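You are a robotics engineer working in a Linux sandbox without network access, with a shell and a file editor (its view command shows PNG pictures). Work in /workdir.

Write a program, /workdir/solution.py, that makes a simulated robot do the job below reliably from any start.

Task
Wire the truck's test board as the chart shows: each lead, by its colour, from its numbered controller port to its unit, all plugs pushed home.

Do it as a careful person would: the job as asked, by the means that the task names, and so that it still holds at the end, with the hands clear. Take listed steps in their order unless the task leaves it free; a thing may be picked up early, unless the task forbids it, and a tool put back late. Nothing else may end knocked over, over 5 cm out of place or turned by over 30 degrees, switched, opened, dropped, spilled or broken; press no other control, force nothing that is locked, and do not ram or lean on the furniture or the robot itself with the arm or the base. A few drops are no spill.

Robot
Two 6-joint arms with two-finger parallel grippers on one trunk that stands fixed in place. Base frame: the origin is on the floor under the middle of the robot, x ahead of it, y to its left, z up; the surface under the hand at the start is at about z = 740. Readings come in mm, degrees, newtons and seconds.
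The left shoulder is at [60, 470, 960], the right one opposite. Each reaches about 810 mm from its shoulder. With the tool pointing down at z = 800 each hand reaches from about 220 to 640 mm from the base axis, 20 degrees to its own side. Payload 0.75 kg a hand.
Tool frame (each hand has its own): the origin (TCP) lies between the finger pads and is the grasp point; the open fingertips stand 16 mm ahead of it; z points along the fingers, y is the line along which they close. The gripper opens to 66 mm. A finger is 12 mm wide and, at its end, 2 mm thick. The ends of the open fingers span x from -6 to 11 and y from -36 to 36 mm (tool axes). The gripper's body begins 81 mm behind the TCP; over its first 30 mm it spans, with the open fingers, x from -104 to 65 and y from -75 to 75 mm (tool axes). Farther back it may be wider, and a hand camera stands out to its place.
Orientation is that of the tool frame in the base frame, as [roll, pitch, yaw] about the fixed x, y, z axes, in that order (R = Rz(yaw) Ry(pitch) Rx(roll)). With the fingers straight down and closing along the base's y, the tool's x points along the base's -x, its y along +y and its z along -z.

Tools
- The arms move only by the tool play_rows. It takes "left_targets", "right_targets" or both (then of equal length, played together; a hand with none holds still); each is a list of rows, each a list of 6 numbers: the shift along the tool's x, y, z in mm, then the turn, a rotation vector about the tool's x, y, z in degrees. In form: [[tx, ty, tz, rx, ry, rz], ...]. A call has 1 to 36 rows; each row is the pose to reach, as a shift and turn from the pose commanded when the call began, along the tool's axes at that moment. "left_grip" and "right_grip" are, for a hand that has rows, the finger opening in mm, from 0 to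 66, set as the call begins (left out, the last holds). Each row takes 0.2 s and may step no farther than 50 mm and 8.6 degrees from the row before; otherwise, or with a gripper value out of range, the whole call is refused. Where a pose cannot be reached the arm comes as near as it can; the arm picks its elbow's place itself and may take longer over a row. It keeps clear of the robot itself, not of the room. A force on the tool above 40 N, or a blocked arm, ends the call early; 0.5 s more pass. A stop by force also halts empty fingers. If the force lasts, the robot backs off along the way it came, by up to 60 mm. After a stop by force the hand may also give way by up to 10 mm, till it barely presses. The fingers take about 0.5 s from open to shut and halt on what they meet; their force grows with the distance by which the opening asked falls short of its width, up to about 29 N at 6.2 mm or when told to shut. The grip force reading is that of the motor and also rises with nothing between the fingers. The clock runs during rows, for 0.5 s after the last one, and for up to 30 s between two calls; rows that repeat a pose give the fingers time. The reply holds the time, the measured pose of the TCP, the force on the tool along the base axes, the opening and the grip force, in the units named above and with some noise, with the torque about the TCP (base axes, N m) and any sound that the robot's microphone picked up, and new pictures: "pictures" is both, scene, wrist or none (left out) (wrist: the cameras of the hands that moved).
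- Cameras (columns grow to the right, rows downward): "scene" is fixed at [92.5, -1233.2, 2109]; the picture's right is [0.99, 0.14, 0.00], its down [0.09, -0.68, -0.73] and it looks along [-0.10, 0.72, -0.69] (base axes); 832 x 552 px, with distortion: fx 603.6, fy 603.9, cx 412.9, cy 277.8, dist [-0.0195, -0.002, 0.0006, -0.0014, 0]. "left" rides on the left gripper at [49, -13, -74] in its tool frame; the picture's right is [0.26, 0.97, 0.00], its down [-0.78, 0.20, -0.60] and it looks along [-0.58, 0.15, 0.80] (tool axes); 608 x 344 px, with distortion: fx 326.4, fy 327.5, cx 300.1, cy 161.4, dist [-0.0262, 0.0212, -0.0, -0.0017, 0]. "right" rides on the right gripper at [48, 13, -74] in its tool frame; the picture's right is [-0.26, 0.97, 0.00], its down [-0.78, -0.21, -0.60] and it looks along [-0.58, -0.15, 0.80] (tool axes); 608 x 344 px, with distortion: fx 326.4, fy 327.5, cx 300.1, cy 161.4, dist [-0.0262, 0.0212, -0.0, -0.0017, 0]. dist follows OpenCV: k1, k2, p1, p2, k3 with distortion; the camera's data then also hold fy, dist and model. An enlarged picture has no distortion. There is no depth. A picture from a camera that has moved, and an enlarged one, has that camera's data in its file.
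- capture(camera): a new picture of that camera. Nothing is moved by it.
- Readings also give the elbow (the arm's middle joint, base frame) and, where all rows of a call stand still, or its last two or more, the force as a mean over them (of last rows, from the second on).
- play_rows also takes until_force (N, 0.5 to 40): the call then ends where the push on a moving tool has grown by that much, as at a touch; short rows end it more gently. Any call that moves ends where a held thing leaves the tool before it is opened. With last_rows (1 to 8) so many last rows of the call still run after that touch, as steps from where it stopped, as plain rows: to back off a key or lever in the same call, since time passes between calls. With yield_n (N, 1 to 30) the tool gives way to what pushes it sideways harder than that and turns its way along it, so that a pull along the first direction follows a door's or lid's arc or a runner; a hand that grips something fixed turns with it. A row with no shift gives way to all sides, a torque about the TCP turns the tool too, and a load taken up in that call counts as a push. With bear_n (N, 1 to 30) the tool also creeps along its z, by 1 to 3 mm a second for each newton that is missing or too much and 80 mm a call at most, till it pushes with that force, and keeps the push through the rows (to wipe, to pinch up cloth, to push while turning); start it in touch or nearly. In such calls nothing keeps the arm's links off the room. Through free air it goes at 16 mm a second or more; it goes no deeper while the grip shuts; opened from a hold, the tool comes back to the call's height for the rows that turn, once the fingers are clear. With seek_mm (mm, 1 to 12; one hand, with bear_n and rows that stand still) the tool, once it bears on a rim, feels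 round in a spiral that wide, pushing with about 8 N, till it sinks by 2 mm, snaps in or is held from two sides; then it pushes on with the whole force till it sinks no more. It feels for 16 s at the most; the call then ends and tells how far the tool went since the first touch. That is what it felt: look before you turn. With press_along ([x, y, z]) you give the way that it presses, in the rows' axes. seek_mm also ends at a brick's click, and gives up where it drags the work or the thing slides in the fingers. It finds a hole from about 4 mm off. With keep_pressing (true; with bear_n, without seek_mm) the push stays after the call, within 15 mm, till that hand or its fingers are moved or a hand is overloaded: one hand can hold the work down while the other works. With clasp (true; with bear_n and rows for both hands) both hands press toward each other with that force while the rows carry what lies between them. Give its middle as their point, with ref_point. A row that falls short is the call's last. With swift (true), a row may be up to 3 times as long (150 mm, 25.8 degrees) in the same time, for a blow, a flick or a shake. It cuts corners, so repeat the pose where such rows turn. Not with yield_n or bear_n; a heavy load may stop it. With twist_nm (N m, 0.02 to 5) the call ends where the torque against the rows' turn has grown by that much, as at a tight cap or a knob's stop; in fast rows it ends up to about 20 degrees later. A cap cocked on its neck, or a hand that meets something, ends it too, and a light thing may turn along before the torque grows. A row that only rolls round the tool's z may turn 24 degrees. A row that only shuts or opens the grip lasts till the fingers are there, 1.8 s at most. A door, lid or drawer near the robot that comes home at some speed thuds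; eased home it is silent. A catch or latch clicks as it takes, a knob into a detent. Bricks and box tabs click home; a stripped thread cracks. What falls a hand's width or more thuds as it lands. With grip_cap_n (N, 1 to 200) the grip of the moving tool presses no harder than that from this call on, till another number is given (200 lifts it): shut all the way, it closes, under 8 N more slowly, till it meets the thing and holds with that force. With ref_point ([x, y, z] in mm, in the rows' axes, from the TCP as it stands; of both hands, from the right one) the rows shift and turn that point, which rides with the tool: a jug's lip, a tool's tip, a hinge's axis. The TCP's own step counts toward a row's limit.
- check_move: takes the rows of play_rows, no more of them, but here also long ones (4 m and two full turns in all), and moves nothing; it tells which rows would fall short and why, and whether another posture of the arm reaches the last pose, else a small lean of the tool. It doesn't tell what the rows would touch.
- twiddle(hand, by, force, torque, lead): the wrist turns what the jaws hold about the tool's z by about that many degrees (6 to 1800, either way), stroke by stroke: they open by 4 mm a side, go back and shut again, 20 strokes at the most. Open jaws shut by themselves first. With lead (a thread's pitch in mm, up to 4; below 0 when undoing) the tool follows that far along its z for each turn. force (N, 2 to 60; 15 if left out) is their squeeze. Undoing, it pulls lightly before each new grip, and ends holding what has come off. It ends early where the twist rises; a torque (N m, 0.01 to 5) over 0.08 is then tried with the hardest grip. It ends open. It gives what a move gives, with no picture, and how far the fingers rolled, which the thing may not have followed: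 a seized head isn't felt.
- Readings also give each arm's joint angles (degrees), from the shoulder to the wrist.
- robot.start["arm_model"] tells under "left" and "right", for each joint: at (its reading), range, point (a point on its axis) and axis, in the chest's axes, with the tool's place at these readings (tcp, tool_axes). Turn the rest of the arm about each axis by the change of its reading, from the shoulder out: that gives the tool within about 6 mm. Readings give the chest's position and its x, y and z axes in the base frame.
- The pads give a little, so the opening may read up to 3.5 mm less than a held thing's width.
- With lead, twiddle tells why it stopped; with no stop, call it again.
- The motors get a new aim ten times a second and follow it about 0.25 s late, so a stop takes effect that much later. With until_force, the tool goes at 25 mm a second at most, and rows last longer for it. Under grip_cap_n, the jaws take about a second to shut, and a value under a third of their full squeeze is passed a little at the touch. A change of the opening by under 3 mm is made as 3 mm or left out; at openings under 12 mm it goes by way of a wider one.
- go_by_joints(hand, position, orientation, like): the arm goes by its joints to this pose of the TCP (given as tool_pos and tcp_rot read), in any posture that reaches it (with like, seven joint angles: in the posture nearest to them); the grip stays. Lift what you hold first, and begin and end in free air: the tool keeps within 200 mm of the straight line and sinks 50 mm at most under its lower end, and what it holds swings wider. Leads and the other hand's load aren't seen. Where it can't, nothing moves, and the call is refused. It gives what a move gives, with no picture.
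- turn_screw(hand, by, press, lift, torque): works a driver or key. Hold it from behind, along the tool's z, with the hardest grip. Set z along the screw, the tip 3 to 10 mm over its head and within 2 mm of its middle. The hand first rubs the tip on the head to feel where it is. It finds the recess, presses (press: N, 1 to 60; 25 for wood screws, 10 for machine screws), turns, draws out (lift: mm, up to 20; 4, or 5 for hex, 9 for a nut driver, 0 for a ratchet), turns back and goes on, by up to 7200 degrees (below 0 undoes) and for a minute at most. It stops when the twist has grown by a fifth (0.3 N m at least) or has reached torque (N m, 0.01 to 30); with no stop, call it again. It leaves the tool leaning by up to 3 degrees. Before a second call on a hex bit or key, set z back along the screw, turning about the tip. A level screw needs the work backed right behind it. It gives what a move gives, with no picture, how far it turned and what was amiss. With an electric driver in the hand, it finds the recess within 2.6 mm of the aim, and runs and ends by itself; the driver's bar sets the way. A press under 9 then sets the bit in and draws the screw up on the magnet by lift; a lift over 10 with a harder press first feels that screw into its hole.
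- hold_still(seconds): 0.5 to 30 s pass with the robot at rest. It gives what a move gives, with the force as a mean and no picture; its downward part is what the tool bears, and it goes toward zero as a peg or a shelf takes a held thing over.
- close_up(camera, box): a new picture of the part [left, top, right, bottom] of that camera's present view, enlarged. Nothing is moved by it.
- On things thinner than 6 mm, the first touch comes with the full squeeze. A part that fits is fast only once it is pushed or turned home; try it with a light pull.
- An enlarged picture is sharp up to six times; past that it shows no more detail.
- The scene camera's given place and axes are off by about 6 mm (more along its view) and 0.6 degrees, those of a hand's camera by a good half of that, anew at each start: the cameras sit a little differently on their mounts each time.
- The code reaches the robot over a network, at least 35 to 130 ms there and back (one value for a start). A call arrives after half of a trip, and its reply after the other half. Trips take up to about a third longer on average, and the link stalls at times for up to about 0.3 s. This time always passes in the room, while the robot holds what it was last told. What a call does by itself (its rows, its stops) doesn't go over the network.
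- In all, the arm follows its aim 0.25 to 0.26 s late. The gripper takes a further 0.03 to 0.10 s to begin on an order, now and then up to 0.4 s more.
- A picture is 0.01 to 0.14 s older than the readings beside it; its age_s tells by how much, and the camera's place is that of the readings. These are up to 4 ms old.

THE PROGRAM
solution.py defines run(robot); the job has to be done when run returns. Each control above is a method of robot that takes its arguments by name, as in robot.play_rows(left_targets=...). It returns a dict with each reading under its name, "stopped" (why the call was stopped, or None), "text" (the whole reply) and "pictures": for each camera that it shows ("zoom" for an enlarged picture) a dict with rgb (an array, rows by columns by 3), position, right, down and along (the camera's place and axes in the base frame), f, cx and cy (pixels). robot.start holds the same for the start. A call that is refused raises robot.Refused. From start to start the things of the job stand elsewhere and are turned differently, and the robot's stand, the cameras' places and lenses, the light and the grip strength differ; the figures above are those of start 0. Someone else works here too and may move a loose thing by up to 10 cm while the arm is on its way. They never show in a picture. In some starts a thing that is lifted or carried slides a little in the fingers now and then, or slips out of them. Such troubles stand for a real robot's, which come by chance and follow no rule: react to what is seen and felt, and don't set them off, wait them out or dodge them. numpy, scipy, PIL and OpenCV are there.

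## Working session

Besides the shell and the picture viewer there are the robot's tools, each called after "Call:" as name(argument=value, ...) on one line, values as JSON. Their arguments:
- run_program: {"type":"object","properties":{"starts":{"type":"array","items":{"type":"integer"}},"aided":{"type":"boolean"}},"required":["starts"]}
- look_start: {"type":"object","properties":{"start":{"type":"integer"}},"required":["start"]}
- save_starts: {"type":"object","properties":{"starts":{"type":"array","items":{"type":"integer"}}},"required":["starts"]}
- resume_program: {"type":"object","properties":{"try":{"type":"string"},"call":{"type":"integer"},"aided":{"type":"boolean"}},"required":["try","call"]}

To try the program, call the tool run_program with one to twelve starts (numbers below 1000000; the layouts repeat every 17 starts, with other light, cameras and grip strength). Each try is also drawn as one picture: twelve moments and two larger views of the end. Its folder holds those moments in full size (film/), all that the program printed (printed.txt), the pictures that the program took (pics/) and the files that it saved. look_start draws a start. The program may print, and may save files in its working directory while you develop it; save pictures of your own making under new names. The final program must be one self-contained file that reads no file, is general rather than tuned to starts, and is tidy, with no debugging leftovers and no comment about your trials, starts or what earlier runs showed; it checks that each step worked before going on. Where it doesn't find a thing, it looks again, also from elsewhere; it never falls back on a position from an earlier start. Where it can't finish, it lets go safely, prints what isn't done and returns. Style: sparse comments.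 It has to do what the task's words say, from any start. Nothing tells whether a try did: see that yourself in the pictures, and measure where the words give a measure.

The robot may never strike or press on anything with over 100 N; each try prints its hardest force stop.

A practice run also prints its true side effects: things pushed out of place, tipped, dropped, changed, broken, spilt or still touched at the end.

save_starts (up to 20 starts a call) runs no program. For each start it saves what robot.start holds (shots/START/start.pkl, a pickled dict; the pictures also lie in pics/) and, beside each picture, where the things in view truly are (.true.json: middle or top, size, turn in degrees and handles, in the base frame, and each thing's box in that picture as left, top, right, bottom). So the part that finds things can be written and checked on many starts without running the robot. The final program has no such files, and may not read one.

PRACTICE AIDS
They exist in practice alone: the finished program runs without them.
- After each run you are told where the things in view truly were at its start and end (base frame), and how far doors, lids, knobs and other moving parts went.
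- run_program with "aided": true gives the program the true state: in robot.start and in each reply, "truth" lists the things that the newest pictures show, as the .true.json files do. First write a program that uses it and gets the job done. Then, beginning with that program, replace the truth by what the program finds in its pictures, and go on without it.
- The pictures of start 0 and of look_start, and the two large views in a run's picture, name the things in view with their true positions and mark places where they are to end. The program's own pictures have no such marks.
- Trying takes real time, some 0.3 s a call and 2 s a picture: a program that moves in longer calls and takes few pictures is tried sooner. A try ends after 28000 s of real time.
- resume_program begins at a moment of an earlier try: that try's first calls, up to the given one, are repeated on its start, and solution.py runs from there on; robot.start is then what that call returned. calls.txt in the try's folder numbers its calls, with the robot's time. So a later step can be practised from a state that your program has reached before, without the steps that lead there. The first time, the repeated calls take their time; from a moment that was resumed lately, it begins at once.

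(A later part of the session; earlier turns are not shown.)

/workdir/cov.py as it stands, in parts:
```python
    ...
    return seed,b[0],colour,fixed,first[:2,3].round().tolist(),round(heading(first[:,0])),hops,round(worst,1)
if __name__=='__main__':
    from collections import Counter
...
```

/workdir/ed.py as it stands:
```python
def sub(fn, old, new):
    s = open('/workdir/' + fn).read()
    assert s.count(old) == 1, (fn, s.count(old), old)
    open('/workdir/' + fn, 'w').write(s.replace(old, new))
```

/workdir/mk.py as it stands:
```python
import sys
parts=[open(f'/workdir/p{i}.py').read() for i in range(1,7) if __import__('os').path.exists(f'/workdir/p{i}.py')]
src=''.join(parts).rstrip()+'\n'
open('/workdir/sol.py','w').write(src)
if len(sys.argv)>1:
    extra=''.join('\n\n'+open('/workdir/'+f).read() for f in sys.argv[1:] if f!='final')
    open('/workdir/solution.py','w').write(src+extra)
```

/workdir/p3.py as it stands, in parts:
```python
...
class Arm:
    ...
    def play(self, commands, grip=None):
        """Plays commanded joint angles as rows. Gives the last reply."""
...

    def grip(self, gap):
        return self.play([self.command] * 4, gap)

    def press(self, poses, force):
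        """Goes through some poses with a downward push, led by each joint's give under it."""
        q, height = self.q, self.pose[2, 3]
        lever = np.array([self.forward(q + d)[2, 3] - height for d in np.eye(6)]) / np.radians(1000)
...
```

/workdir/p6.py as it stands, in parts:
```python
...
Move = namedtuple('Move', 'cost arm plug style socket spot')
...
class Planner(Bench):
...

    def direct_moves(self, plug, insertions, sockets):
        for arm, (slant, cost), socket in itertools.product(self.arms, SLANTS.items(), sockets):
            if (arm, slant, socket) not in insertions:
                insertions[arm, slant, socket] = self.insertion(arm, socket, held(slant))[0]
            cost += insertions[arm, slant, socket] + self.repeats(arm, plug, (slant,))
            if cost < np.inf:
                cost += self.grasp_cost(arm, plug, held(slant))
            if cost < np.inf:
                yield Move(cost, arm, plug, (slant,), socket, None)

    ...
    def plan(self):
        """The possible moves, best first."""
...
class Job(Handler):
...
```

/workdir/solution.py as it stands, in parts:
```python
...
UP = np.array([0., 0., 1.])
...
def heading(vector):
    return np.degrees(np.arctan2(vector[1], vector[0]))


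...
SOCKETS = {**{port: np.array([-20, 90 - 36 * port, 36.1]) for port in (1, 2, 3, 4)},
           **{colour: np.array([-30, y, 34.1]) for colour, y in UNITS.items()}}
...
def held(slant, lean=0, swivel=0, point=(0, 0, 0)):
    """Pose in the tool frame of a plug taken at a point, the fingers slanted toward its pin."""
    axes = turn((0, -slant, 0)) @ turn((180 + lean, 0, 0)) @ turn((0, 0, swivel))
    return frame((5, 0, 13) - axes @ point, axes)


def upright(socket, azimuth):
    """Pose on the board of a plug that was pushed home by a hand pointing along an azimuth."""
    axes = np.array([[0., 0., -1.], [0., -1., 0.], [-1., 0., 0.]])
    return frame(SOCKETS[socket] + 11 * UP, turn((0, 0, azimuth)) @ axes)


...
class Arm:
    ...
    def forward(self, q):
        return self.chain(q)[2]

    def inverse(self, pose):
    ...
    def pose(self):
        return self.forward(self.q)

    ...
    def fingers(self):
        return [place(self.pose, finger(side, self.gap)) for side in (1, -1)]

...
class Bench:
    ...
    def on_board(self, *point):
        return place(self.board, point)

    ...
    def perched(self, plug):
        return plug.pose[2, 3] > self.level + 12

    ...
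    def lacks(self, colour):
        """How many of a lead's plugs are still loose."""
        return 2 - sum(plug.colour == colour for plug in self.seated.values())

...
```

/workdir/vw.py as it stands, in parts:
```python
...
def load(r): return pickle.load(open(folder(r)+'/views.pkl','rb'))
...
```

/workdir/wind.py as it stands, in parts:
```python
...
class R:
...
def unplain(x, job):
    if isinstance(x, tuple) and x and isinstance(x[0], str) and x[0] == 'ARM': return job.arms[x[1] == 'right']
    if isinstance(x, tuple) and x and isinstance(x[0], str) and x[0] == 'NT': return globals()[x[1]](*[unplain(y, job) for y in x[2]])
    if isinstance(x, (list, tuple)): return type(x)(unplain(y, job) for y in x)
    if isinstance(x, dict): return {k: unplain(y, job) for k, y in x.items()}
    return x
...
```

```bash
cd /workdir && mkdir -p old/v41 && cp p?.py solution.py old/v41/ && python - <<'EOF'
from ed import sub
sub('p6.py', '''    def direct_moves(self, plug, insertions, sockets):
''', '''    def winding(self, arm, plug, hold, goal):
        """A cost for a way to a goal on which a begun lead would wind round the fingers."""
        if self.lacks(plug.colour) != 1:
            return 0
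        fixed, = (socket for socket in self.wiring[plug.colour] if socket in self.seated)
        ends = [arm.inverse(pose @ inv(hold)) for pose in (plug.pose, goal)]
        ahead = [np.cross((arm.forward(q) @ hold)[:3, 1], UP) for q in np.linspace(*ends, 6)]
        toward = self.on_board(*SOCKETS[fixed]) - np.linspace(plug.pose[:3, 3], goal[:3, 3], 6)
        bearings = (heading(toward.T) - heading(np.transpose(ahead))) % 360
        return 20 * (np.abs(np.diff(bearings)).max() > 180)

    def direct_moves(self, plug, insertions, sockets):
''')
sub('p6.py', '''            if cost < np.inf:
                yield Move(cost, arm, plug, (slant,), socket, None)
''', '''            if cost < np.inf:
                cost += self.winding(arm, plug, held(slant), self.board @ upright(socket, 0))
                yield Move(cost, arm, plug, (slant,), socket, None)
''')
sub('p6.py', '''                if cost < np.inf:
                    yield Move(cost - 20 * self.perched(plug), arm, plug, style, None, spot)
''', '''                if cost < np.inf:
                    cost += self.winding(arm, plug, held(*style), spot) - 20 * self.perched(plug)
                    yield Move(cost, arm, plug, style, None, spot)
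''')
EOF
python mk.py final && cat > wind2.py <<'EOF'
import pickle, glob, numpy as np, sys, time
from multiprocessing import Pool
exec(open('/workdir/wind.py').read().split('rows=[]')[0])
def show(m): return f'{m.cost:.1f} {m.arm.name[0]} {m.plug.colour} {m.plug.pose[:2,3].round()} {heading(m.plug.pose[:,0]):.0f} {m.style} -> {m.socket if m.spot is None else (m.spot[:2,3].round().tolist(), round(heading(m.spot[:,0])))}'
def one(f):
    out=[]
    try: S=pickle.load(open(f,'rb'))
    except Exception: return out
    last=None
    for n in sorted(S):
        t=S[n][0].get('tried')
        if t is None: continue
        if last is not None and len(t)>last:
            job=Job(R())
            try: job.__dict__.update(unplain(S[n][0],job))
            except Exception: break
            for a,d in zip(job.arms,S[n][1]): a.__dict__.update(d)
            job.tried.pop()
            if any(job.lacks(c)==1 for c in job.wiring):
                try:
                    t0=time.process_time(); new=job.plan(); dt=time.process_time()-t0
                    job.winding=lambda *a: 0
                    old=job.plan()
                    out.append((f,n,show(old[0]) if old else None,show(new[0]) if new else None,dt))
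                except Exception as e: out.append((f,n,'err',repr(e),0))
        last=len(t)
    return out
if __name__=='__main__':
    with Pool(4) as p: out=sum(p.map(one,sorted(glob.glob('runs/02[7-9]*/states.pkl')+glob.glob('runs/03*/states.pkl'))),[])
    print(len(out),max(o[4] for o in out))
    for o in out:
        if o[2]!=o[3]: print(o)
EOF
python wind2.py
```

```text
325 2.6300936299999975
('runs/027_start29/states.pkl', 553, '-14.9 r red [471. -34.] -15 (34,) -> red', '0.4 l red [471. -34.] -15 (28, 0, 0, (0, 0, 0)) -> ([293.0, 29.0], 160)', 1.1195883820000017)
('runs/027_start29/states.pkl', 568, '-14.1 r red [471. -24.] -12 (22,) -> red', '-0.2 l red [471. -24.] -12 (28, 0, 0, (0, 0, 0)) -> ([293.0, 29.0], 160)', 1.1252008920000005)
('runs/027_start29/states.pkl', 583, '-19.6 r red [470. -15.] -6 (28,) -> red', '-2.3 l red [470. -15.] -6 (28, 0, 0, (0, 0, 0)) -> ([293.0, 29.0], 160)', 1.1184630599999998)
('runs/027_start29/states.pkl', 598, '-19.2 r red [473.  -7.] 0 (34,) -> red', '-1.7 l red [473.  -7.] 0 (28, 0, 0, (0, 0, 0)) -> ([293.0, 29.0], 160)', 1.0163815169999992)
('runs/027_start29/states.pkl', 613, '-13.7 r red [474.  -3.] 1 (22,) -> red', '0.3 l red [474.  -3.] 1 (28, 0, 0, (0, 0, 0)) -> ([293.0, 29.0], 160)', 0.9414348119999971)
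```

```bash
cd /workdir && time python cov.py sol.py 1500 && python mk.py dev.py dev2.py && cat an.sh lg.sh
```

```text
17 Counter({0: 1024, 1: 475, 2: 1}) worst time 3.3
Counter()
#!/bin/bash
# anomalies of a batch: an.sh NNN
for d in runs/$1_start*; do
echo "== $d moves $(grep -c ' plan ' $d/log.txt) snaps $(grep -c 'heard: snap' $d/log.txt) misses $(grep -c 'enters False' $d/log.txt) push $(grep ' push ' $d/log.txt | awk '{printf "%s%s ", substr($4,1,1), $5}') gaps $(grep ' inspect ' $d/log.txt | awk '{printf "%.1f ", $5}')"
grep -E "take False|SHORT|plug_in False|STOP|REFUSED|FAILED|Error|carry False|in_hand none|pinches True|press_again|close_look None|sight_plug none|seat_gap None|array|heard: [^s]|calibrate False|read_chart None" $d/log.txt | cut -c1-${W:-110}
done
#!/bin/bash
# brief log: lg.sh RUN [extra regex]
d=$(ls -d runs/$1* | head -1)
grep -E "plan|take|enter|push|seat_gap|lay_down|resting|STOP|REFUSED|FAILED|heard|Error|calibrate|carry False|watch False|in_hand none|inspect|press_home${2:+|$2}" $d/log.txt | cut -c1-${W:-150}
real	1m59.862s
user	3m55.465s
sys	0m0.172s
```

Call:
run_program(starts=[29,20411,89,106,123,96,85,86])

```text
start 29: the program ran to its end; ended at 914 s after 492 calls; force stops 0; side effects: none; picture: runs/042_start29/film.png
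truly, at the start (base frame, mm): orange lead middle [360.0, 3.0, 743.0]; orange plug middle [378.0, 174.0, 746.0], turned -87.0 degrees; orange plug middle [341.0, -169.0, 746.0], turned -115.0 degrees; yellow lead middle [286.0, -25.0, 743.0]; yellow plug middle [292.0, 147.0, 746.0], turned -82.0 degrees; yellow plug middle [278.0, -198.0, 746.0], turned -112.0 degrees; red lead middle [430.0, 128.0, 744.0]; red plug middle [406.0, 299.0, 746.0], turned -35.0 degrees; red plug middle [442.0, -43.0, 746.0], turned -78.0 degrees; blue lead middle [431.0, -16.0, 743.0]; blue plug middle [444.0, 156.0, 746.0], turned 32.0 degrees; blue plug middle [428.0, -188.0, 746.0], turned -120.0 degrees; printed battery cover middle [430.0, 360.0, 749.0], turned -85.0 degrees; test board middle [561.0, -10.0, 768.0], turned -89.0 degrees; spares box right front ear middle [375.0, 437.0, 741.0], turned to -0.0 degrees (shut 90.0, open 0.0); spares box right side middle [464.0, 437.0, 741.0], turned to -0.0 degrees (shut 90.0, open 0.0)
truly, at the end (base frame, mm): orange lead middle [543.0, 93.0, 852.0]; orange plug middle [529.0, 204.0, 784.0], turned -3.0 degrees; orange plug middle [543.0, -28.0, 787.0], turned -162.0 degrees; yellow lead middle [545.0, 113.0, 867.0]; yellow plug middle [530.0, 120.0, 785.0], turned -14.0 degrees; yellow plug middle [542.0, 44.0, 787.0], turned -151.0 degrees; red lead middle [515.0, -102.0, 799.0]; red plug middle [544.0, -64.0, 787.0], turned -28.0 degrees; red plug middle [535.0, -140.0, 785.0], turned -163.0 degrees; blue lead middle [540.0, -107.0, 831.0]; blue plug middle [542.0, 8.0, 787.0], turned -27.0 degrees; blue plug middle [537.0, -225.0, 784.0], turned 172.0 degrees; spares box right front ear middle [375.0, 437.0, 741.0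], turned to -0.0 degrees (shut 90.0, open 0.0); spares box inner wall middle [316.0, 550.0, 741.0], turned to -0.0 degrees (shut 90.0, open 0.0); spares box front wall middle [375.0, 550.0, 741.0], turned to -0.0 degrees (shut 90.0, open 0.0); printed battery cover middle [430.0, 360.0, 749.0], turned -85.0 degrees
truly, parts that move: spares box right front ear turns from 90 (shut) to 0 (open) degrees: -0 at the start, -0 to -0 on the way, -0 at the end; spares box right side turns from 90 (shut) to 0 (open) degrees: -0 at the start, -0 to -0 on the way, -0 at the end; spares box right back ear turns from 90 (shut) to 0 (open) degrees: 0 at the start, 0 to 0 on the way, 0 at the end; spares box front wall turns from 90 (shut) to 0 (open) degrees: -0 at the start, -0 to -0 on the way, -0 at the end; spares box inner wall turns from 90 (shut) to 0 (open) degrees: -0 at the start, -0 to -0 on the way, -0 at the end; spares box wall top turns from 90 (shut) to 0 (open) degrees: -0 at the start, -0 to -0 on the way, -0 at the end
8 seated 1145s cpu 43s

start 20411: the program ran to its end; ended at 941 s after 497 calls; force stops 0; side effects: none; picture: runs/042_start20411/film.png
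truly, at the start (base frame, mm): orange lead middle [341.0, -35.0, 743.0]; orange plug middle [343.0, 138.0, 746.0], turned -81.0 degrees; orange plug middle [338.0, -207.0, 746.0], turned -110.0 degrees; yellow lead middle [306.0, -55.0, 743.0]; yellow plug middle [307.0, 118.0, 746.0], turned -80.0 degrees; yellow plug middle [304.0, -228.0, 746.0], turned -110.0 degrees; red lead middle [437.0, 43.0, 743.0]; red plug middle [409.0, 209.0, 746.0], turned -81.0 degrees; red plug middle [391.0, -112.0, 749.0], turned 16.0 degrees; blue lead middle [386.0, -54.0, 743.0]; blue plug middle [384.0, 117.0, 746.0], turned -65.0 degrees; blue plug middle [412.0, -224.0, 746.0], turned -103.0 degrees; test board middle [554.0, -9.0, 768.0], turned -94.0 degrees; printed battery cover middle [430.0, 360.0, 749.0], turned -85.0 degrees; spares box right front ear middle [375.0, 437.0, 741.0], turned to -0.0 degrees (shut 90.0, open 0.0); leaf spring middle [630.0, -474.0, 767.0], turned -90.0 degrees
truly, at the end (base frame, mm): orange lead middle [541.0, 95.0, 852.0]; orange plug middle [542.0, 208.0, 785.0], turned 81.0 degrees; orange plug middle [534.0, -25.0, 786.0], turned -169.0 degrees; yellow lead middle [555.0, 113.0, 866.0]; yellow plug middle [536.0, 123.0, 785.0], turned 69.0 degrees; yellow plug middle [540.0, 46.0, 787.0], turned -161.0 degrees; red lead middle [560.0, -100.0, 857.0]; red plug middle [531.0, -61.0, 787.0], turned -29.0 degrees; red plug middle [515.0, -136.0, 785.0], turned -171.0 degrees; blue lead middle [515.0, -117.0, 826.0]; blue plug middle [508.0, -221.0, 785.0], turned 9.0 degrees; blue plug middle [536.0, 10.0, 787.0], turned -159.0 degrees; spares box right front ear middle [375.0, 437.0, 741.0], turned to -0.0 degrees (shut 90.0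, open 0.0); spares box inner wall middle [316.0, 550.0, 741.0], turned to -0.0 degrees (shut 90.0, open 0.0); spares box wall top middle [345.0, 550.0, 741.0], turned to -0.0 degrees (shut 90.0, open 0.0); spares box front wall middle [375.0, 550.0, 741.0], turned to -0.0 degrees (shut 90.0, open 0.0)
truly, parts that move: spares box right front ear turns from 90 (shut) to 0 (open) degrees: -0 at the start, -0 to -0 on the way, -0 at the end; spares box right side turns from 90 (shut) to 0 (open) degrees: -0 at the start, -0 to -0 on the way, -0 at the end; spares box inner wall turns from 90 (shut) to 0 (open) degrees: -0 at the start, -0 to -0 on the way, -0 at the end; spares box wall top turns from 90 (shut) to 0 (open) degrees: -0 at the start, -0 to -0 on the way, -0 at the end; spares box front wall turns from 90 (shut) to 0 (open) degrees: -0 at the start, -0 to -0 on the way, -0 at the end; spares box right back ear turns from 90 (shut) to 0 (open) degrees: 0 at the start, 0 to 0 on the way, 0 at the end; spares box right lid wing turns from 90 (shut) to 0 (open) degrees: 0 at the start, 0 to 0 on the way, 0 at the end
8 seated 1165s cpu 43s

start 89: the program ran to its end; ended at 860 s after 490 calls; force stops 0; side effects: none; picture: runs/042_start89/film.png
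truly, at the start (base frame, mm): orange lead middle [340.0, 28.0, 743.0]; orange plug middle [290.0, 194.0, 746.0], turned -68.0 degrees; orange plug middle [385.0, -139.0, 746.0], turned -75.0 degrees; yellow lead middle [312.0, 50.0, 744.0]; yellow plug middle [329.0, 219.0, 746.0], turned -67.0 degrees; yellow plug middle [299.0, -120.0, 746.0], turned -152.0 degrees; red lead middle [350.0, 94.0, 743.0]; red plug middle [358.0, 265.0, 746.0], turned -36.0 degrees; red plug middle [304.0, -69.0, 746.0], turned -155.0 degrees; blue lead middle [373.0, -41.0, 743.0]; blue plug middle [367.0, 131.0, 746.0], turned -71.0 degrees; blue plug middle [369.0, -213.0, 746.0], turned -105.0 degrees; test board middle [501.0, 75.0, 768.0], turned -87.0 degrees; printed battery cover middle [380.0, 410.0, 749.0], turned -85.0 degrees; wiring chart middle [740.0, 7.0, 873.0], turned -83.0 degrees; spares box right front ear middle [325.0, 487.0, 741.0], turned to -0.0 degrees (shut 90.0, open 0.0)
truly, at the end (base frame, mm): orange lead middle [480.0, 179.0, 851.0]; orange plug middle [462.0, 288.0, 784.0], turned 22.0 degrees; orange plug middle [483.0, 56.0, 787.0], turned -160.0 degrees; yellow lead middle [493.0, 180.0, 870.0]; yellow plug middle [466.0, 204.0, 785.0], turned 2.0 degrees; yellow plug middle [480.0, 128.0, 787.0], turned 169.0 degrees; red lead middle [494.0, -26.0, 875.0]; red plug middle [479.0, -56.0, 785.0], turned -163.0 degrees; blue lead middle [485.0, -31.0, 852.0]; blue plug middle [481.0, 92.0, 787.0], turned -13.0 degrees; blue plug middle [482.0, -141.0, 785.0], turned 96.0 degrees; printed battery cover middle [380.0, 410.0, 749.0], turned -85.0 degrees; spares box right front ear middle [325.0, 487.0, 741.0], turned to -0.0 degrees (shut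 90.0, open 0.0); trailer wheel middle [465.0, -556.0, 790.0], turned -90.0 degrees; spares box right side middle [414.0, 487.0, 741.0], turned to -0.0 degrees (shut 90.0, open 0.0); spares box front wall middle [325.0, 600.0, 741.0], turned to -0.0 degrees (shut 90.0, open 0.0)
truly, parts that move: spares box right front ear turns from 90 (shut) to 0 (open) degrees: -0 at the start, -0 to -0 on the way, -0 at the end; spares box right side turns from 90 (shut) to 0 (open) degrees: -0 at the start, -0 to -0 on the way, -0 at the end; spares box front wall turns from 90 (shut) to 0 (open) degrees: -0 at the start, -0 to -0 on the way, -0 at the end; spares box right back ear turns from 90 (shut) to 0 (open) degrees: 0 at the start, 0 to 0 on the way, 0 at the end
8 seated 1028s cpu 43s

start 106: the program ran to its end; ended at 986 s after 527 calls; force stops 1, the hardest at 40 N; side effects: none; picture: runs/042_start106/film.png
truly, at the start (base frame, mm): orange lead middle [340.0, 28.0, 743.0]; orange plug middle [290.0, 194.0, 746.0], turned -59.0 degrees; orange plug middle [385.0, -139.0, 746.0], turned -75.0 degrees; yellow lead middle [311.0, 50.0, 744.0]; yellow plug middle [329.0, 219.0, 746.0], turned -66.0 degrees; yellow plug middle [298.0, -119.0, 746.0], turned -166.0 degrees; red lead middle [350.0, 94.0, 744.0]; red plug middle [358.0, 265.0, 746.0], turned -26.0 degrees; red plug middle [302.0, -69.0, 746.0], turned -146.0 degrees; blue lead middle [373.0, -41.0, 743.0]; blue plug middle [367.0, 131.0, 746.0], turned -71.0 degrees; blue plug middle [369.0, -213.0, 746.0], turned -101.0 degrees; test board middle [501.0, 75.0, 768.0], turned -87.0 degrees; printed battery cover middle [380.0, 410.0, 749.0], turned -85.0 degrees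; spares box right front ear middle [325.0, 487.0, 741.0], turned to -0.0 degrees (shut 90.0, open 0.0); spares box right side middle [414.0, 487.0, 741.0], turned to -0.0 degrees (shut 90.0, open 0.0)
truly, at the end (base frame, mm): orange lead middle [472.0, 178.0, 852.0]; orange plug middle [462.0, 288.0, 785.0], turned 11.0 degrees; yellow lead middle [480.0, 179.0, 872.0]; yellow plug middle [466.0, 204.0, 785.0], turned 80.0 degrees; yellow plug middle [480.0, 128.0, 787.0], turned 168.0 degrees; red lead middle [492.0, -24.0, 875.0]; red plug middle [479.0, -56.0, 785.0], turned -163.0 degrees; blue lead middle [480.0, -40.0, 822.0]; blue plug middle [482.0, -141.0, 785.0], turned 16.0 degrees; blue plug middle [481.0, 92.0, 787.0], turned -62.0 degrees; printed battery cover middle [380.0, 410.0, 749.0], turned -85.0 degrees; spares box right front ear middle [325.0, 487.0, 741.0], turned to -0.0 degrees (shut 90.0, open 0.0); trailer wheel middle [465.0, -556.0, 790.0], turned -90.0 degrees; spares box right side middle [414.0, 487.0, 741.0], turned to -0.0 degrees (shut 90.0, open 0.0); spares box front wall middle [325.0, 600.0, 741.0], turned to -0.0 degrees (shut 90.0, open 0.0); spares box wall top middle [295.0, 600.0, 741.0], turned to -0.0 degrees (shut 90.0, open 0.0)
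truly, parts that move: spares box right front ear turns from 90 (shut) to 0 (open) degrees: -0 at the start, -0 to -0 on the way, -0 at the end; spares box right side turns from 90 (shut) to 0 (open) degrees: -0 at the start, -0 to -0 on the way, -0 at the end; spares box front wall turns from 90 (shut) to 0 (open) degrees: -0 at the start, -0 to -0 on the way, -0 at the end; spares box inner wall turns from 90 (shut) to 0 (open) degrees: -0 at the start, -0 to -0 on the way, -0 at the end; spares box right lid wing turns from 90 (shut) to 0 (open) degrees: 0 at the start, 0 to 0 on the way, 0 at the end; spares box right back ear turns from 90 (shut) to 0 (open) degrees: 0 at the start, 0 to 0 on the way, 0 at the end; spares box wall top turns from 90 (shut) to 0 (open) degrees: -0 at the start, -0 to -0 on the way, -0 at the end
8 seated 1273s cpu 46s

start 123: the program ran to its end; ended at 871 s after 484 calls; force stops 0; side effects: none; picture: runs/042_start123/film.png
truly, at the start (base frame, mm): orange lead middle [340.0, 28.0, 743.0]; orange plug middle [290.0, 194.0, 746.0], turned -59.0 degrees; orange plug middle [385.0, -139.0, 746.0], turned -75.0 degrees; yellow lead middle [311.0, 50.0, 744.0]; yellow plug middle [329.0, 219.0, 746.0], turned -66.0 degrees; yellow plug middle [298.0, -119.0, 746.0], turned -166.0 degrees; red lead middle [350.0, 94.0, 744.0]; red plug middle [358.0, 265.0, 746.0], turned -26.0 degrees; red plug middle [302.0, -69.0, 746.0], turned -146.0 degrees; blue lead middle [373.0, -41.0, 743.0]; blue plug middle [367.0, 131.0, 746.0], turned -71.0 degrees; blue plug middle [369.0, -213.0, 746.0], turned -101.0 degrees; printed battery cover middle [380.0, 410.0, 749.0], turned -85.0 degrees; test board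 middle [501.0, 75.0, 768.0], turned -87.0 degrees; spares box right front ear middle [325.0, 487.0, 741.0], turned to -0.0 degrees (shut 90.0, open 0.0); spares box right side middle [414.0, 487.0, 741.0], turned to -0.0 degrees (shut 90.0, open 0.0)
truly, at the end (base frame, mm): orange lead middle [471.0, 178.0, 853.0]; orange plug middle [462.0, 288.0, 785.0], turned 11.0 degrees; orange plug middle [483.0, 56.0, 787.0], turned -160.0 degrees; yellow lead middle [489.0, 183.0, 869.0]; yellow plug middle [466.0, 204.0, 785.0], turned 168.0 degrees; yellow plug middle [480.0, 128.0, 787.0], turned 168.0 degrees; red lead middle [495.0, -28.0, 875.0]; red plug middle [485.0, 20.0, 786.0], turned -14.0 degrees; red plug middle [479.0, -57.0, 785.0], turned -163.0 degrees; blue lead middle [485.0, -31.0, 852.0]; blue plug middle [481.0, 92.0, 787.0], turned -13.0 degrees; blue plug middle [483.0, -141.0, 784.0], turned 94.0 degrees; printed battery cover middle [380.0, 410.0, 749.0], turned -85.0 degrees; spares box right front ear middle [325.0, 487.0, 741.0], turned to -0.0 degrees (shut 90.0, open 0.0); trailer wheel middle [465.0, -556.0, 790.0], turned -90.0 degrees; spares box right side middle [414.0, 487.0, 741.0], turned to -0.0 degrees (shut 90.0, open 0.0)
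truly, parts that move: spares box right front ear turns from 90 (shut) to 0 (open) degrees: -0 at the start, -0 to -0 on the way, -0 at the end; spares box right side turns from 90 (shut) to 0 (open) degrees: -0 at the start, -0 to -0 on the way, -0 at the end; spares box front wall turns from 90 (shut) to 0 (open) degrees: -0 at the start, -0 to -0 on the way, -0 at the end; spares box right back ear turns from 90 (shut) to 0 (open) degrees: 0 at the start, 0 to 0 on the way, 0 at the end; spares box inner wall turns from 90 (shut) to 0 (open) degrees: -0 at the start, -0 to -0 on the way, -0 at the end
8 seated 1104s cpu 43s

start 96: the program ran to its end; ended at 857 s after 479 calls; force stops 0; side effects: none; picture: runs/042_start96/film.png
truly, at the start (base frame, mm): orange lead middle [341.0, -35.0, 743.0]; orange plug middle [343.0, 138.0, 746.0], turned -81.0 degrees; orange plug middle [338.0, -207.0, 746.0], turned -110.0 degrees; yellow lead middle [306.0, -55.0, 743.0]; yellow plug middle [307.0, 118.0, 746.0], turned -80.0 degrees; yellow plug middle [304.0, -228.0, 746.0], turned -110.0 degrees; red lead middle [437.0, 43.0, 743.0]; red plug middle [409.0, 209.0, 746.0], turned -81.0 degrees; red plug middle [391.0, -112.0, 749.0], turned 16.0 degrees; blue lead middle [386.0, -54.0, 743.0]; blue plug middle [384.0, 117.0, 746.0], turned -65.0 degrees; blue plug middle [412.0, -224.0, 746.0], turned -103.0 degrees; test board middle [554.0, -9.0, 768.0], turned -94.0 degrees; printed battery cover middle [430.0, 360.0, 749.0], turned -85.0 degrees; spares box right front ear middle [375.0, 437.0, 741.0], turned to -0.0 degrees (shut 90.0, open 0.0); spares box right side middle [464.0, 437.0, 741.0], turned to -0.0 degrees (shut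 90.0, open 0.0)
truly, at the end (base frame, mm): orange lead middle [541.0, 95.0, 852.0]; orange plug middle [542.0, 208.0, 785.0], turned 81.0 degrees; orange plug middle [534.0, -25.0, 787.0], turned -169.0 degrees; yellow lead middle [557.0, 113.0, 865.0]; yellow plug middle [535.0, 123.0, 785.0], turned 70.0 degrees; yellow plug middle [539.0, 46.0, 786.0], turned -159.0 degrees; red lead middle [562.0, -89.0, 854.0]; red plug middle [531.0, -61.0, 787.0], turned -29.0 degrees; red plug middle [515.0, -136.0, 785.0], turned -80.0 degrees; blue lead middle [527.0, -98.0, 850.0]; blue plug middle [536.0, 11.0, 787.0], turned 102.0 degrees; blue plug middle [508.0, -221.0, 784.0], turned 179.0 degrees; spares box right front ear middle [375.0, 437.0, 741.0], turned to -0.0 degrees (shut 90.0, open 0.0); spares box inner wall middle [316.0, 550.0, 741.0], turned to -0.0 degrees (shut 90.0, open 0.0); spares box front wall middle [375.0, 550.0, 741.0], turned to -0.0 degrees (shut 90.0, open 0.0); printed battery cover middle [430.0, 360.0, 749.0], turned -85.0 degrees
truly, parts that move: spares box right front ear turns from 90 (shut) to 0 (open) degrees: -0 at the start, -0 to -0 on the way, -0 at the end; spares box right side turns from 90 (shut) to 0 (open) degrees: -0 at the start, -0 to -0 on the way, -0 at the end; spares box right back ear turns from 90 (shut) to 0 (open) degrees: 0 at the start, 0 to 0 on the way, 0 at the end; spares box inner wall turns from 90 (shut) to 0 (open) degrees: -0 at the start, -0 to -0 on the way, -0 at the end; spares box front wall turns from 90 (shut) to 0 (open) degrees: -0 at the start, -0 to -0 on the way, -0 at the end; spares box wall top turns from 90 (shut) to 0 (open) degrees: -0 at the start, -0 to -0 on the way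, -0 at the end
8 seated 1042s cpu 42s

start 85: the program ran to its end; ended at 856 s after 479 calls; force stops 0; side effects: none; picture: runs/042_start85/film.png
truly, at the start (base frame, mm): orange lead middle [363.0, 22.0, 743.0]; orange plug middle [376.0, 194.0, 746.0], turned -84.0 degrees; orange plug middle [351.0, -150.0, 746.0], turned -107.0 degrees; yellow lead middle [277.0, 9.0, 743.0]; yellow plug middle [273.0, 182.0, 746.0], turned -79.0 degrees; yellow plug middle [279.0, -164.0, 746.0], turned -108.0 degrees; red lead middle [428.0, 51.0, 743.0]; red plug middle [444.0, 223.0, 746.0], turned -70.0 degrees; red plug middle [411.0, -121.0, 746.0], turned -125.0 degrees; blue lead middle [378.0, -67.0, 743.0]; blue plug middle [408.0, 103.0, 746.0], turned -71.0 degrees; blue plug middle [338.0, -234.0, 746.0], turned -125.0 degrees; test board middle [572.0, -1.0, 768.0], turned -95.0 degrees; printed battery cover middle [430.0, 360.0, 749.0], turned -85.0 degrees; spares box right front ear middle [375.0, 437.0, 741.0], turned to -0.0 degrees (shut 90.0, open 0.0); spares box right side middle [464.0, 437.0, 741.0], turned to -0.0 degrees (shut 90.0, open 0.0)
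truly, at the end (base frame, mm): orange lead middle [565.0, 105.0, 851.0]; orange plug middle [564.0, 215.0, 784.0], turned 3.0 degrees; orange plug middle [553.0, -18.0, 786.0], turned -169.0 degrees; yellow lead middle [542.0, 143.0, 823.0]; yellow plug middle [560.0, 54.0, 787.0], turned 69.0 degrees; yellow plug middle [557.0, 131.0, 785.0], turned 160.0 degrees; red lead middle [572.0, -107.0, 865.0]; red plug middle [550.0, -53.0, 786.0], turned -33.0 degrees; red plug middle [532.0, -128.0, 785.0], turned -171.0 degrees; blue lead middle [549.0, -106.0, 850.0]; blue plug middle [556.0, 18.0, 787.0], turned -19.0 degrees; blue plug middle [524.0, -213.0, 785.0], turned 90.0 degrees; spares box inner wall middle [316.0, 550.0, 741.0], turned to -0.0 degrees (shut 90.0, open 0.0); spares box front wall middle [375.0, 550.0, 741.0], turned to -0.0 degrees (shut 90.0, open 0.0); spares box right side middle [464.0, 437.0, 741.0], turned to -0.0 degrees (shut 90.0, open 0.0); spares box middle [464.0, 550.0, 741.0], turned -90.0 degrees
truly, parts that move: spares box right front ear turns from 90 (shut) to 0 (open) degrees: -0 at the start, -0 to -0 on the way, -0 at the end; spares box right side turns from 90 (shut) to 0 (open) degrees: -0 at the start, -0 to -0 on the way, -0 at the end; spares box right back ear turns from 90 (shut) to 0 (open) degrees: 0 at the start, 0 to 0 on the way, 0 at the end; spares box inner wall turns from 90 (shut) to 0 (open) degrees: -0 at the start, -0 to -0 on the way, -0 at the end; spares box wall top turns from 90 (shut) to 0 (open) degrees: -0 at the start, -0 to -0 on the way, -0 at the end; spares box front wall turns from 90 (shut) to 0 (open) degrees: -0 at the start, -0 to -0 on the way, -0 at the end
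8 seated 1095s cpu 43s

start 86: the program ran to its end; ended at 947 s after 521 calls; force stops 0; side effects: none; picture: runs/042_start86/film.png
truly, at the start (base frame, mm): orange lead middle [304.0, 85.0, 743.0]; orange plug middle [282.0, 256.0, 746.0], turned -65.0 degrees; orange plug middle [324.0, -86.0, 746.0], turned -93.0 degrees; yellow lead middle [295.0, 86.0, 744.0]; yellow plug middle [320.0, 257.0, 746.0], turned -96.0 degrees; yellow plug middle [278.0, -85.0, 746.0], turned -130.0 degrees; red lead middle [386.0, 24.0, 743.0]; red plug middle [370.0, 196.0, 746.0], turned -60.0 degrees; red plug middle [400.0, -148.0, 746.0], turned -113.0 degrees; blue lead middle [298.0, -16.0, 744.0]; blue plug middle [326.0, 154.0, 746.0], turned -72.0 degrees; printed battery cover middle [380.0, 410.0, 749.0], turned -85.0 degrees; spares box right back ear middle [502.0, 487.0, 741.0], turned to 0.0 degrees (shut 90.0, open 0.0); spares box right side middle [414.0, 487.0, 741.0], turned to -0.0 degrees (shut 90.0, open 0.0); spares box right lid wing middle [592.0, 497.0, 741.0], turned to 0.0 degrees (shut 90.0, open 0.0); spares box back wall middle [503.0, 600.0, 741.0], turned to -0.0 degrees (shut 90.0, open 0.0)
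truly, at the end (base frame, mm): orange lead middle [490.0, 200.0, 852.0]; orange plug middle [486.0, 311.0, 785.0], turned 9.0 degrees; orange plug middle [498.0, 78.0, 786.0], turned 165.0 degrees; yellow lead middle [513.0, 164.0, 867.0]; yellow plug middle [487.0, 226.0, 784.0], turned -12.0 degrees; yellow plug middle [498.0, 150.0, 787.0], turned 77.0 degrees; red lead middle [509.0, 16.0, 874.0]; red plug middle [499.0, 42.0, 787.0], turned -13.0 degrees; red plug middle [489.0, -34.0, 785.0], turned -166.0 degrees; blue lead middle [502.0, 3.0, 852.0]; blue plug middle [498.0, 114.0, 787.0], turned -15.0 degrees; blue plug middle [490.0, -119.0, 785.0], turned -164.0 degrees; printed battery cover middle [380.0, 410.0, 749.0], turned -85.0 degrees; spares box right front ear middle [325.0, 487.0, 741.0], turned to -0.0 degrees (shut 90.0, open 0.0); trailer wheel middle [465.0, -556.0, 790.0], turned -90.0 degrees; spares box right side middle [414.0, 487.0, 741.0], turned to -0.0 degrees (shut 90.0, open 0.0)
truly, parts that move: spares box right back ear turns from 90 (shut) to 0 (open) degrees: 0 at the start, 0 to 0 on the way, 0 at the end; spares box right side turns from 90 (shut) to 0 (open) degrees: -0 at the start, -0 to -0 on the way, -0 at the end; spares box right lid wing turns from 90 (shut) to 0 (open) degrees: 0 at the start, 0 to 0 on the way, 0 at the end; spares box back wall turns from 90 (shut) to 0 (open) degrees: -0 at the start, -0 to -0 on the way, -0 at the end; spares box right front ear turns from 90 (shut) to 0 (open) degrees: -0 at the start, -0 to -0 on the way, -0 at the end; spares box front wall turns from 90 (shut) to 0 (open) degrees: -0 at the start, -0 to -0 on the way, -0 at the end; spares box wall top turns from 90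 (shut) to 0 (open) degrees: -0 at the start, -0 to -0 on the way, -0 at the end; spares box inner wall turns from 90 (shut) to 0 (open) degrees: -0 at the start, -0 to -0 on the way, -0 at the end
8 seated 1105s cpu 44s
```

```bash
cd /workdir && ./an.sh 042; grep -n -B22 -A22 STOPPED runs/042_start106/log.txt | cut -c1-200
```

```text
== runs/042_start106 moves 9 snaps 8 misses 0 push T21 T21 T21 T21 T21 T21 T21 T21  gaps 0.6 0.3 0.1 0.2 0.0 0.4 -0.0 0.1 
[54 v24] read_chart None
[62 v26] read_chart None
STOPPED 236 stopped in row 1 (left hand): the force on the tool passed its limit at 40 N (the readings are fro
[251 v75] sight_plug none 0.81/96 0.03/2
[255 v76] in_hand none gap 12.0 0.10/11 0.12/13 0.17/18
[255 v76] plug_in False
[334 v98] pinches True
== runs/042_start123 moves 8 snaps 8 misses 0 push T21 T21 T21 T21 T21 T21 T21 T21  gaps -0.1 0.3 -0.2 0.4 0.1 0.2 0.1 0.2 
[54 v24] read_chart None
[62 v26] read_chart None
== runs/042_start20411 moves 8 snaps 8 misses 1 push T21 T22 T21 T21 T21 T21 T21 T21  gaps 0.4 -0.1 0.6 0.0 0.0 0.5 0.5 0.4 
== runs/042_start29 moves 8 snaps 8 misses 0 push T21 T21 T21 T21 T21 T21 T21 T21  gaps -0.6 0.4 0.5 0.3 0.3 0.6 -0.0 0.4 
== runs/042_start85 moves 8 snaps 8 misses 0 push T21 T21 T21 T21 T21 T21 T21 T21  gaps -0.1 -1.0 0.0 -0.3 0.7 0.3 0.5 -0.3 
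== runs/042_start86 moves 8 snaps 8 misses 1 push T21 T21 T21 T21 T21 T21 T21 T21  gaps 0.3 0.4 -0.2 0.3 -0.1 0.3 0.8 1.2 -0.3 -0.2 
[54 v24] read_chart None
[58 v25] read_chart None
[66 v27] read_chart None
[515 v133] press_again green 1.1650419738430173 ()
== runs/042_start89 moves 8 snaps 8 misses 0 push T21 T21 T21 T21 T21 T21 T21 T21  gaps -0.4 0.1 0.1 0.2 0.1 0.3 -0.2 0.2 
[54 v24] read_chart None
[62 v26] read_chart None
[66 v27] read_chart None
== runs/042_start96 moves 8 snaps 8 misses 0 push T21 T21 T21 T21 T21 T21 T21 T21  gaps -0.2 -0.2 0.3 0.1 -0.2 0.2 0.3 0.2 
232-[217 v66] move True l [456. 133. 797.] err [0.8 1.2 0.7]
233-[218 v66] move True l [408. 141. 819.] err [ 0.4  0.4 -0.3]
234-[219 v66] move True l [369. 147. 849.] err [ 0.5  0.1 -0.6]
235-[220 v67] seat_gap -0.4 0.81/215 0.93/100 0.93/99 0.92/97 0.65/69 
236-[223 v67] move True l [369. 148. 931.] err [-1.2  0.1 -1.4]
237-[225 v68] find_board [-2.42 -0.02  2.29 -0.04  0.19  0.06] 0.87 307
238-[225 v68] find_plugs orange(381,-139,747 -71 s0.63)
239-[225 v68] find_plugs blue(364,127,746 93 s0.82) blue(366,-215,747 -88 s0.80)
240-[228 v69] find_board [ 7.67 -0.51  2.22  0.13 -1.17 -0.07] 0.92 192
241-[228 v69] find_plugs orange(286,191,746 104 s0.67)
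242-[228 v69] find_plugs yellow(308,312,747 142 s0.86) yellow(307,312,746 142 s0.85)
243-[228 v69] find_plugs blue(364,128,747 96 s0.89)
244-[228 v69] survey blue(364,128,747 96 s0.89) yellow(308,312,747 142 s0.86) blue(366,-215,747 -88 s0.80) orange(286,191,746 104 s0.67) orange(381,-139,747 -71 s0.63) []
245-[228 v69] plan -24.1 l yellow(308,312,747 142 s0.86) (22,) ->green; 35
246-[230 v69] move True l [312. 308. 817.] err [ 1.1 -0.7  1.4]
247-[231 v70] find_plugs yellow(308,311,747 144 s0.95)
248-[231 v70] close_look yellow(308,311,746 144 s0.95) 0.98/60 0.98/92 
249-[232 v70] move True l [315. 306. 784.] err [-0.6 -0.7 -0.3]
250-[233 v71] find_plugs yellow(309,311,746 144 s0.95)
251-[233 v71] close_look yellow(309,311,745 144 s0.95) 1.00/69 0.99/105 
252-[234 v71] move True l [316. 305. 768.] err [-0.4  0.2  0.1]
253-[235 v71] move True l [316. 305. 756.] err [-1.3 -0.7  0.5]
254:STOPPED 236 stopped in row 1 (left hand): the force on the tool passed its limit at 40 N (the readings are from after the stop); the commanded pose is now the measured one
255-[237 v71] grip 0 12.0 0.7
256-[238 v71] move True l [315. 304. 772.] err [-0.5  0.2 -0.9]
257-[239 v72] in_hand [ 4.49 -0.09 14.1 ] slant 22.9 gap 12.0 1.00/93 1.00/91 0.30/28
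258-[239 v72] take True
259-[240 v72] move True l [314. 304. 836.] err [-2.6  1.9 -1.9]
260-[241 v72] carry True [  63.   30.  128. -105.   59.  157.] 12.0
261-[242 v73] in_hand [ 6.67  0.39 13.9 ] slant 20.6 gap 12.0 0.93/99 0.18/20 0.95/93
262-[243 v73] move True l [452. 201. 821.] err [-0.1 -1.8 -0.7]
263-[244 v73] watch True [ 52.  24.  80.  10.  58. -30.]
264-[245 v74] sight_plug d [-1.6  3.   0.3] -2.0 tip [-1.4  0.6 13.9] 0.70/83 0.83/44 
265-[246 v74] move True l [445. 198. 811.] err [-0.6 -0.9  0.1]
266-[247 v74] press 4 err [-3.34  2.37 -5.93] F [0.22, -0.39, 2.07] 12.0
267-[248 v74] press 4 err [-5.43  6.02 -8.89] F [-1.57, 2.14, 2.72] 12.0
268-[249 v74] press 4 err [-3.96  5.27 -2.37] F [-6.58, 4.95, 12.69] 12.0
269-[250 v74] press 4 err [-1.92  4.08  1.91] F [-8.54, 6.1, 17.57] 12.0
270-[250 v74] touch_down 18.2
271-[251 v75] sight_plug none 0.81/96 0.03/2
272-[253 v75] move True l [443. 202. 802.] err [-0.7  1.  -1.7]
273-[255 v76] in_hand none gap 12.0 0.10/11 0.12/13 0.17/18
274-[255 v76] plug_in False
275-[258 v76] move True l [443. 203. 836.] err [-0.6 -0.1 -0.9]
276-[259 v76] carry True [59. 48. 65. 24. 66. 89.] 12.0
```

```bash
cd /workdir && ls runs/042_start106; sed -n 232,240p runs/042_start106/calls.txt | cut -c1-400; sed -n 276,300p runs/042_start106/log.txt | cut -c1-170; grep -h " grip 0 " runs/04[2]*/log.txt runs/036*/log.txt | awk '{print $5,$6}' | sort -k2 -n | head -8; python vw.py 042_start106 3 560 70 71 72 74 75 76
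```

```text
calls.txt
film
film.png
log.txt
pics
printed.txt
sight.pkl
solution.py
states.pkl
views.pkl
232 443.0 s play_rows
233 443.1 s close_up
234 445.0 s play_rows
235 446.6 s play_rows
236 447.5 s play_rows
237 448.9 s go_by_joints
238 450.3 s play_rows
239 450.4 s close_up
240 452.2 s play_rows
[259 v76] carry True [59. 48. 65. 24. 66. 89.] 12.0
[260 v76] move True l [277. -41. 760.] err [0.4 0.3 0.3]
[261 v76] grip 26 26.0 0.1
[262 v76] move True l [278. -42. 931.] err [-0.   1.3  2. ]
[262 v76] lay_down
[264 v77] find_board [-3.5   0.36  2.34  0.03  0.32  0.08] 0.88 316
[264 v77] find_plugs orange(381,-140,747 -72 s0.71)
[264 v77] find_plugs yellow(275,-34,746 -122 s0.86)
[264 v77] find_plugs blue(364,127,746 95 s0.84) blue(365,-214,746 -90 s0.82)
[264 v77] survey yellow(275,-34,746 -122 s0.86) blue(364,127,746 95 s0.84) blue(365,-214,746 -90 s0.82) orange(381,-140,747 -72 s0.71) []
[264 v77] plan -24.9 l yellow(275,-34,746 -122 s0.86) (28,) ->green; 28
[266 v77] move True l [280. -25. 816.] err [-1.   2.3 -0.6]
[267 v78] find_plugs yellow(276,-33,746 -125 s0.94)
[267 v78] close_look yellow(276,-33,745 -125 s0.94) 0.95/60 0.97/104 
[268 v78] move True l [282. -25. 782.] err [-1.4  0.1 -1. ]
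[269 v79] find_plugs yellow(276,-33,746 -125 s0.95)
[269 v79] close_look yellow(276,-33,746 -125 s0.95) 0.97/68 0.98/104 
[270 v79] move True l [282. -24. 767.] err [-1.1 -0.3 -0.2]
[271 v79] move True l [282. -24. 755.] err [0.  0.2 0.5]
[272 v79] grip 0 11.0 31.5
[273 v79] move True l [283. -25. 770.] err [ 0.6  2.  -0.1]
[274 v80] in_hand [ 4.28  0.49 14.67] slant 26.3 gap 10.8 0.97/88 0.46/36 0.97/88
[274 v80] take True
[275 v80] move True l [284. -23. 836.] err [ 1.1 -0.7  0.4]
[276 v80] carry True [  57.   25.  137. -123.   52.  162.] 10.8
12.0 0.7
10.9 22.5
10.9 22.6
10.9 22.8
10.9 22.8
10.9 23.0
10.9 23.0
13.2 23.0
```

View /workdir/v/a.png

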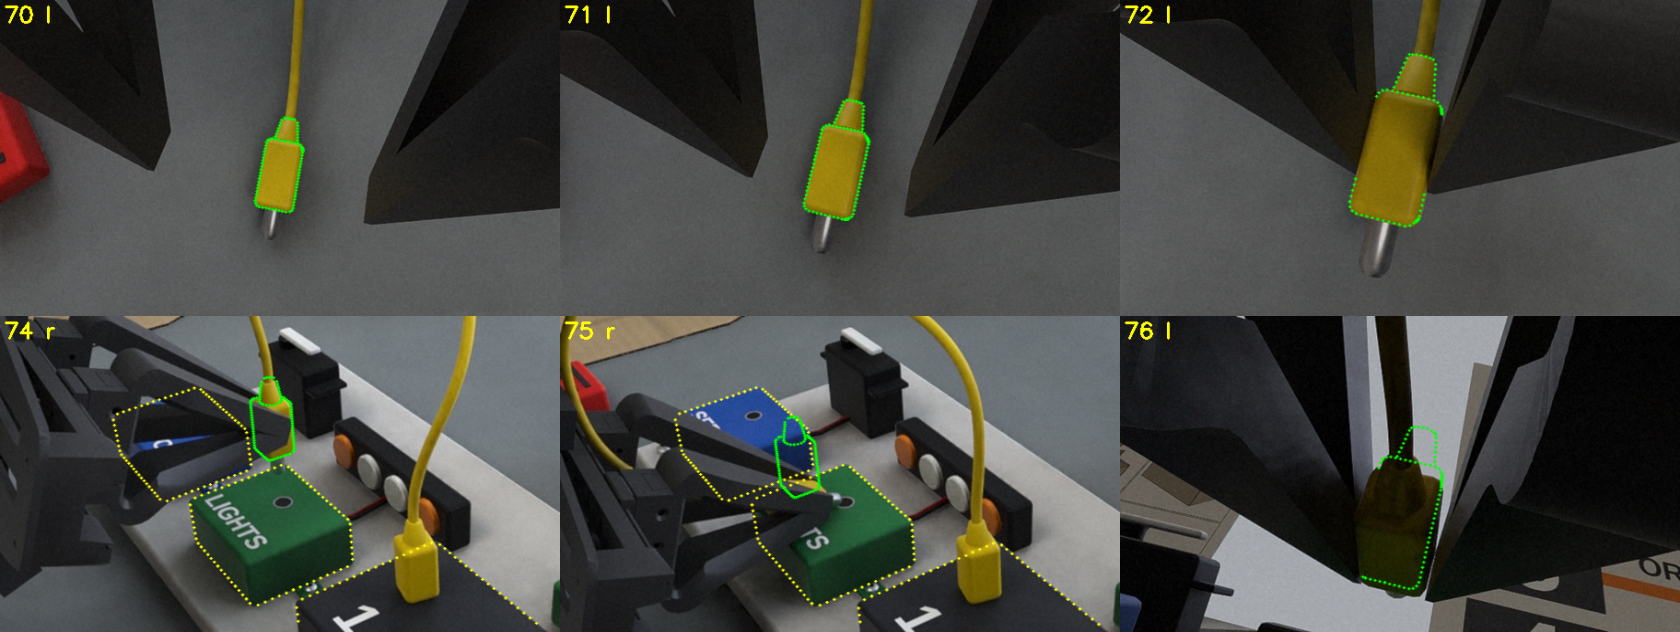

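```bash
cd /workdir && python - <<'EOF'
from ed import sub
sub('p3.py', '''    def grip(self, gap):
        return self.play([self.command] * 4, gap)
''', '''    def grip(self, gap):
        """Sets the opening; once more if a stop has halted the fingers."""
        for _ in range(2):
            if not self.play([self.command] * 4, gap)['stopped']:
                break
''')
EOF
grep -n "\.grip(" p?.py; python mk.py final; awk 'length>100' solution.py | wc -l; python -m pyflakes solution.py 2>&1 | head; mkdir -p old/v43 && cp p?.py solution.py old/v43/; tail -12 solution.py
```

```text
p5.py:108:            arm.grip(34)
p6.py:297:                arm.grip(0)
p6.py:309:                arm.grip(OPEN)
p6.py:336:        arm.grip(OPEN)
p6.py:453:            arm.grip(18)
p6.py:455:            arm.grip(0)
p6.py:519:        arm.grip(22)
p6.py:541:        arm.grip(0)
0
python3.13: No module named pyflakes
        return [f'the {colour} lead is not home in {name}'
                for colour, (port, unit) in self.wiring.items()
                for socket, name in ((port, f'port {port}'), (unit, f'the {unit} unit'))
                if socket in undone]


def run(robot):
    job = Job(robot)
    for failure in job.work():
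        print('Not done:', failure)
    for arm in job.arms:
        job.park(arm)
```

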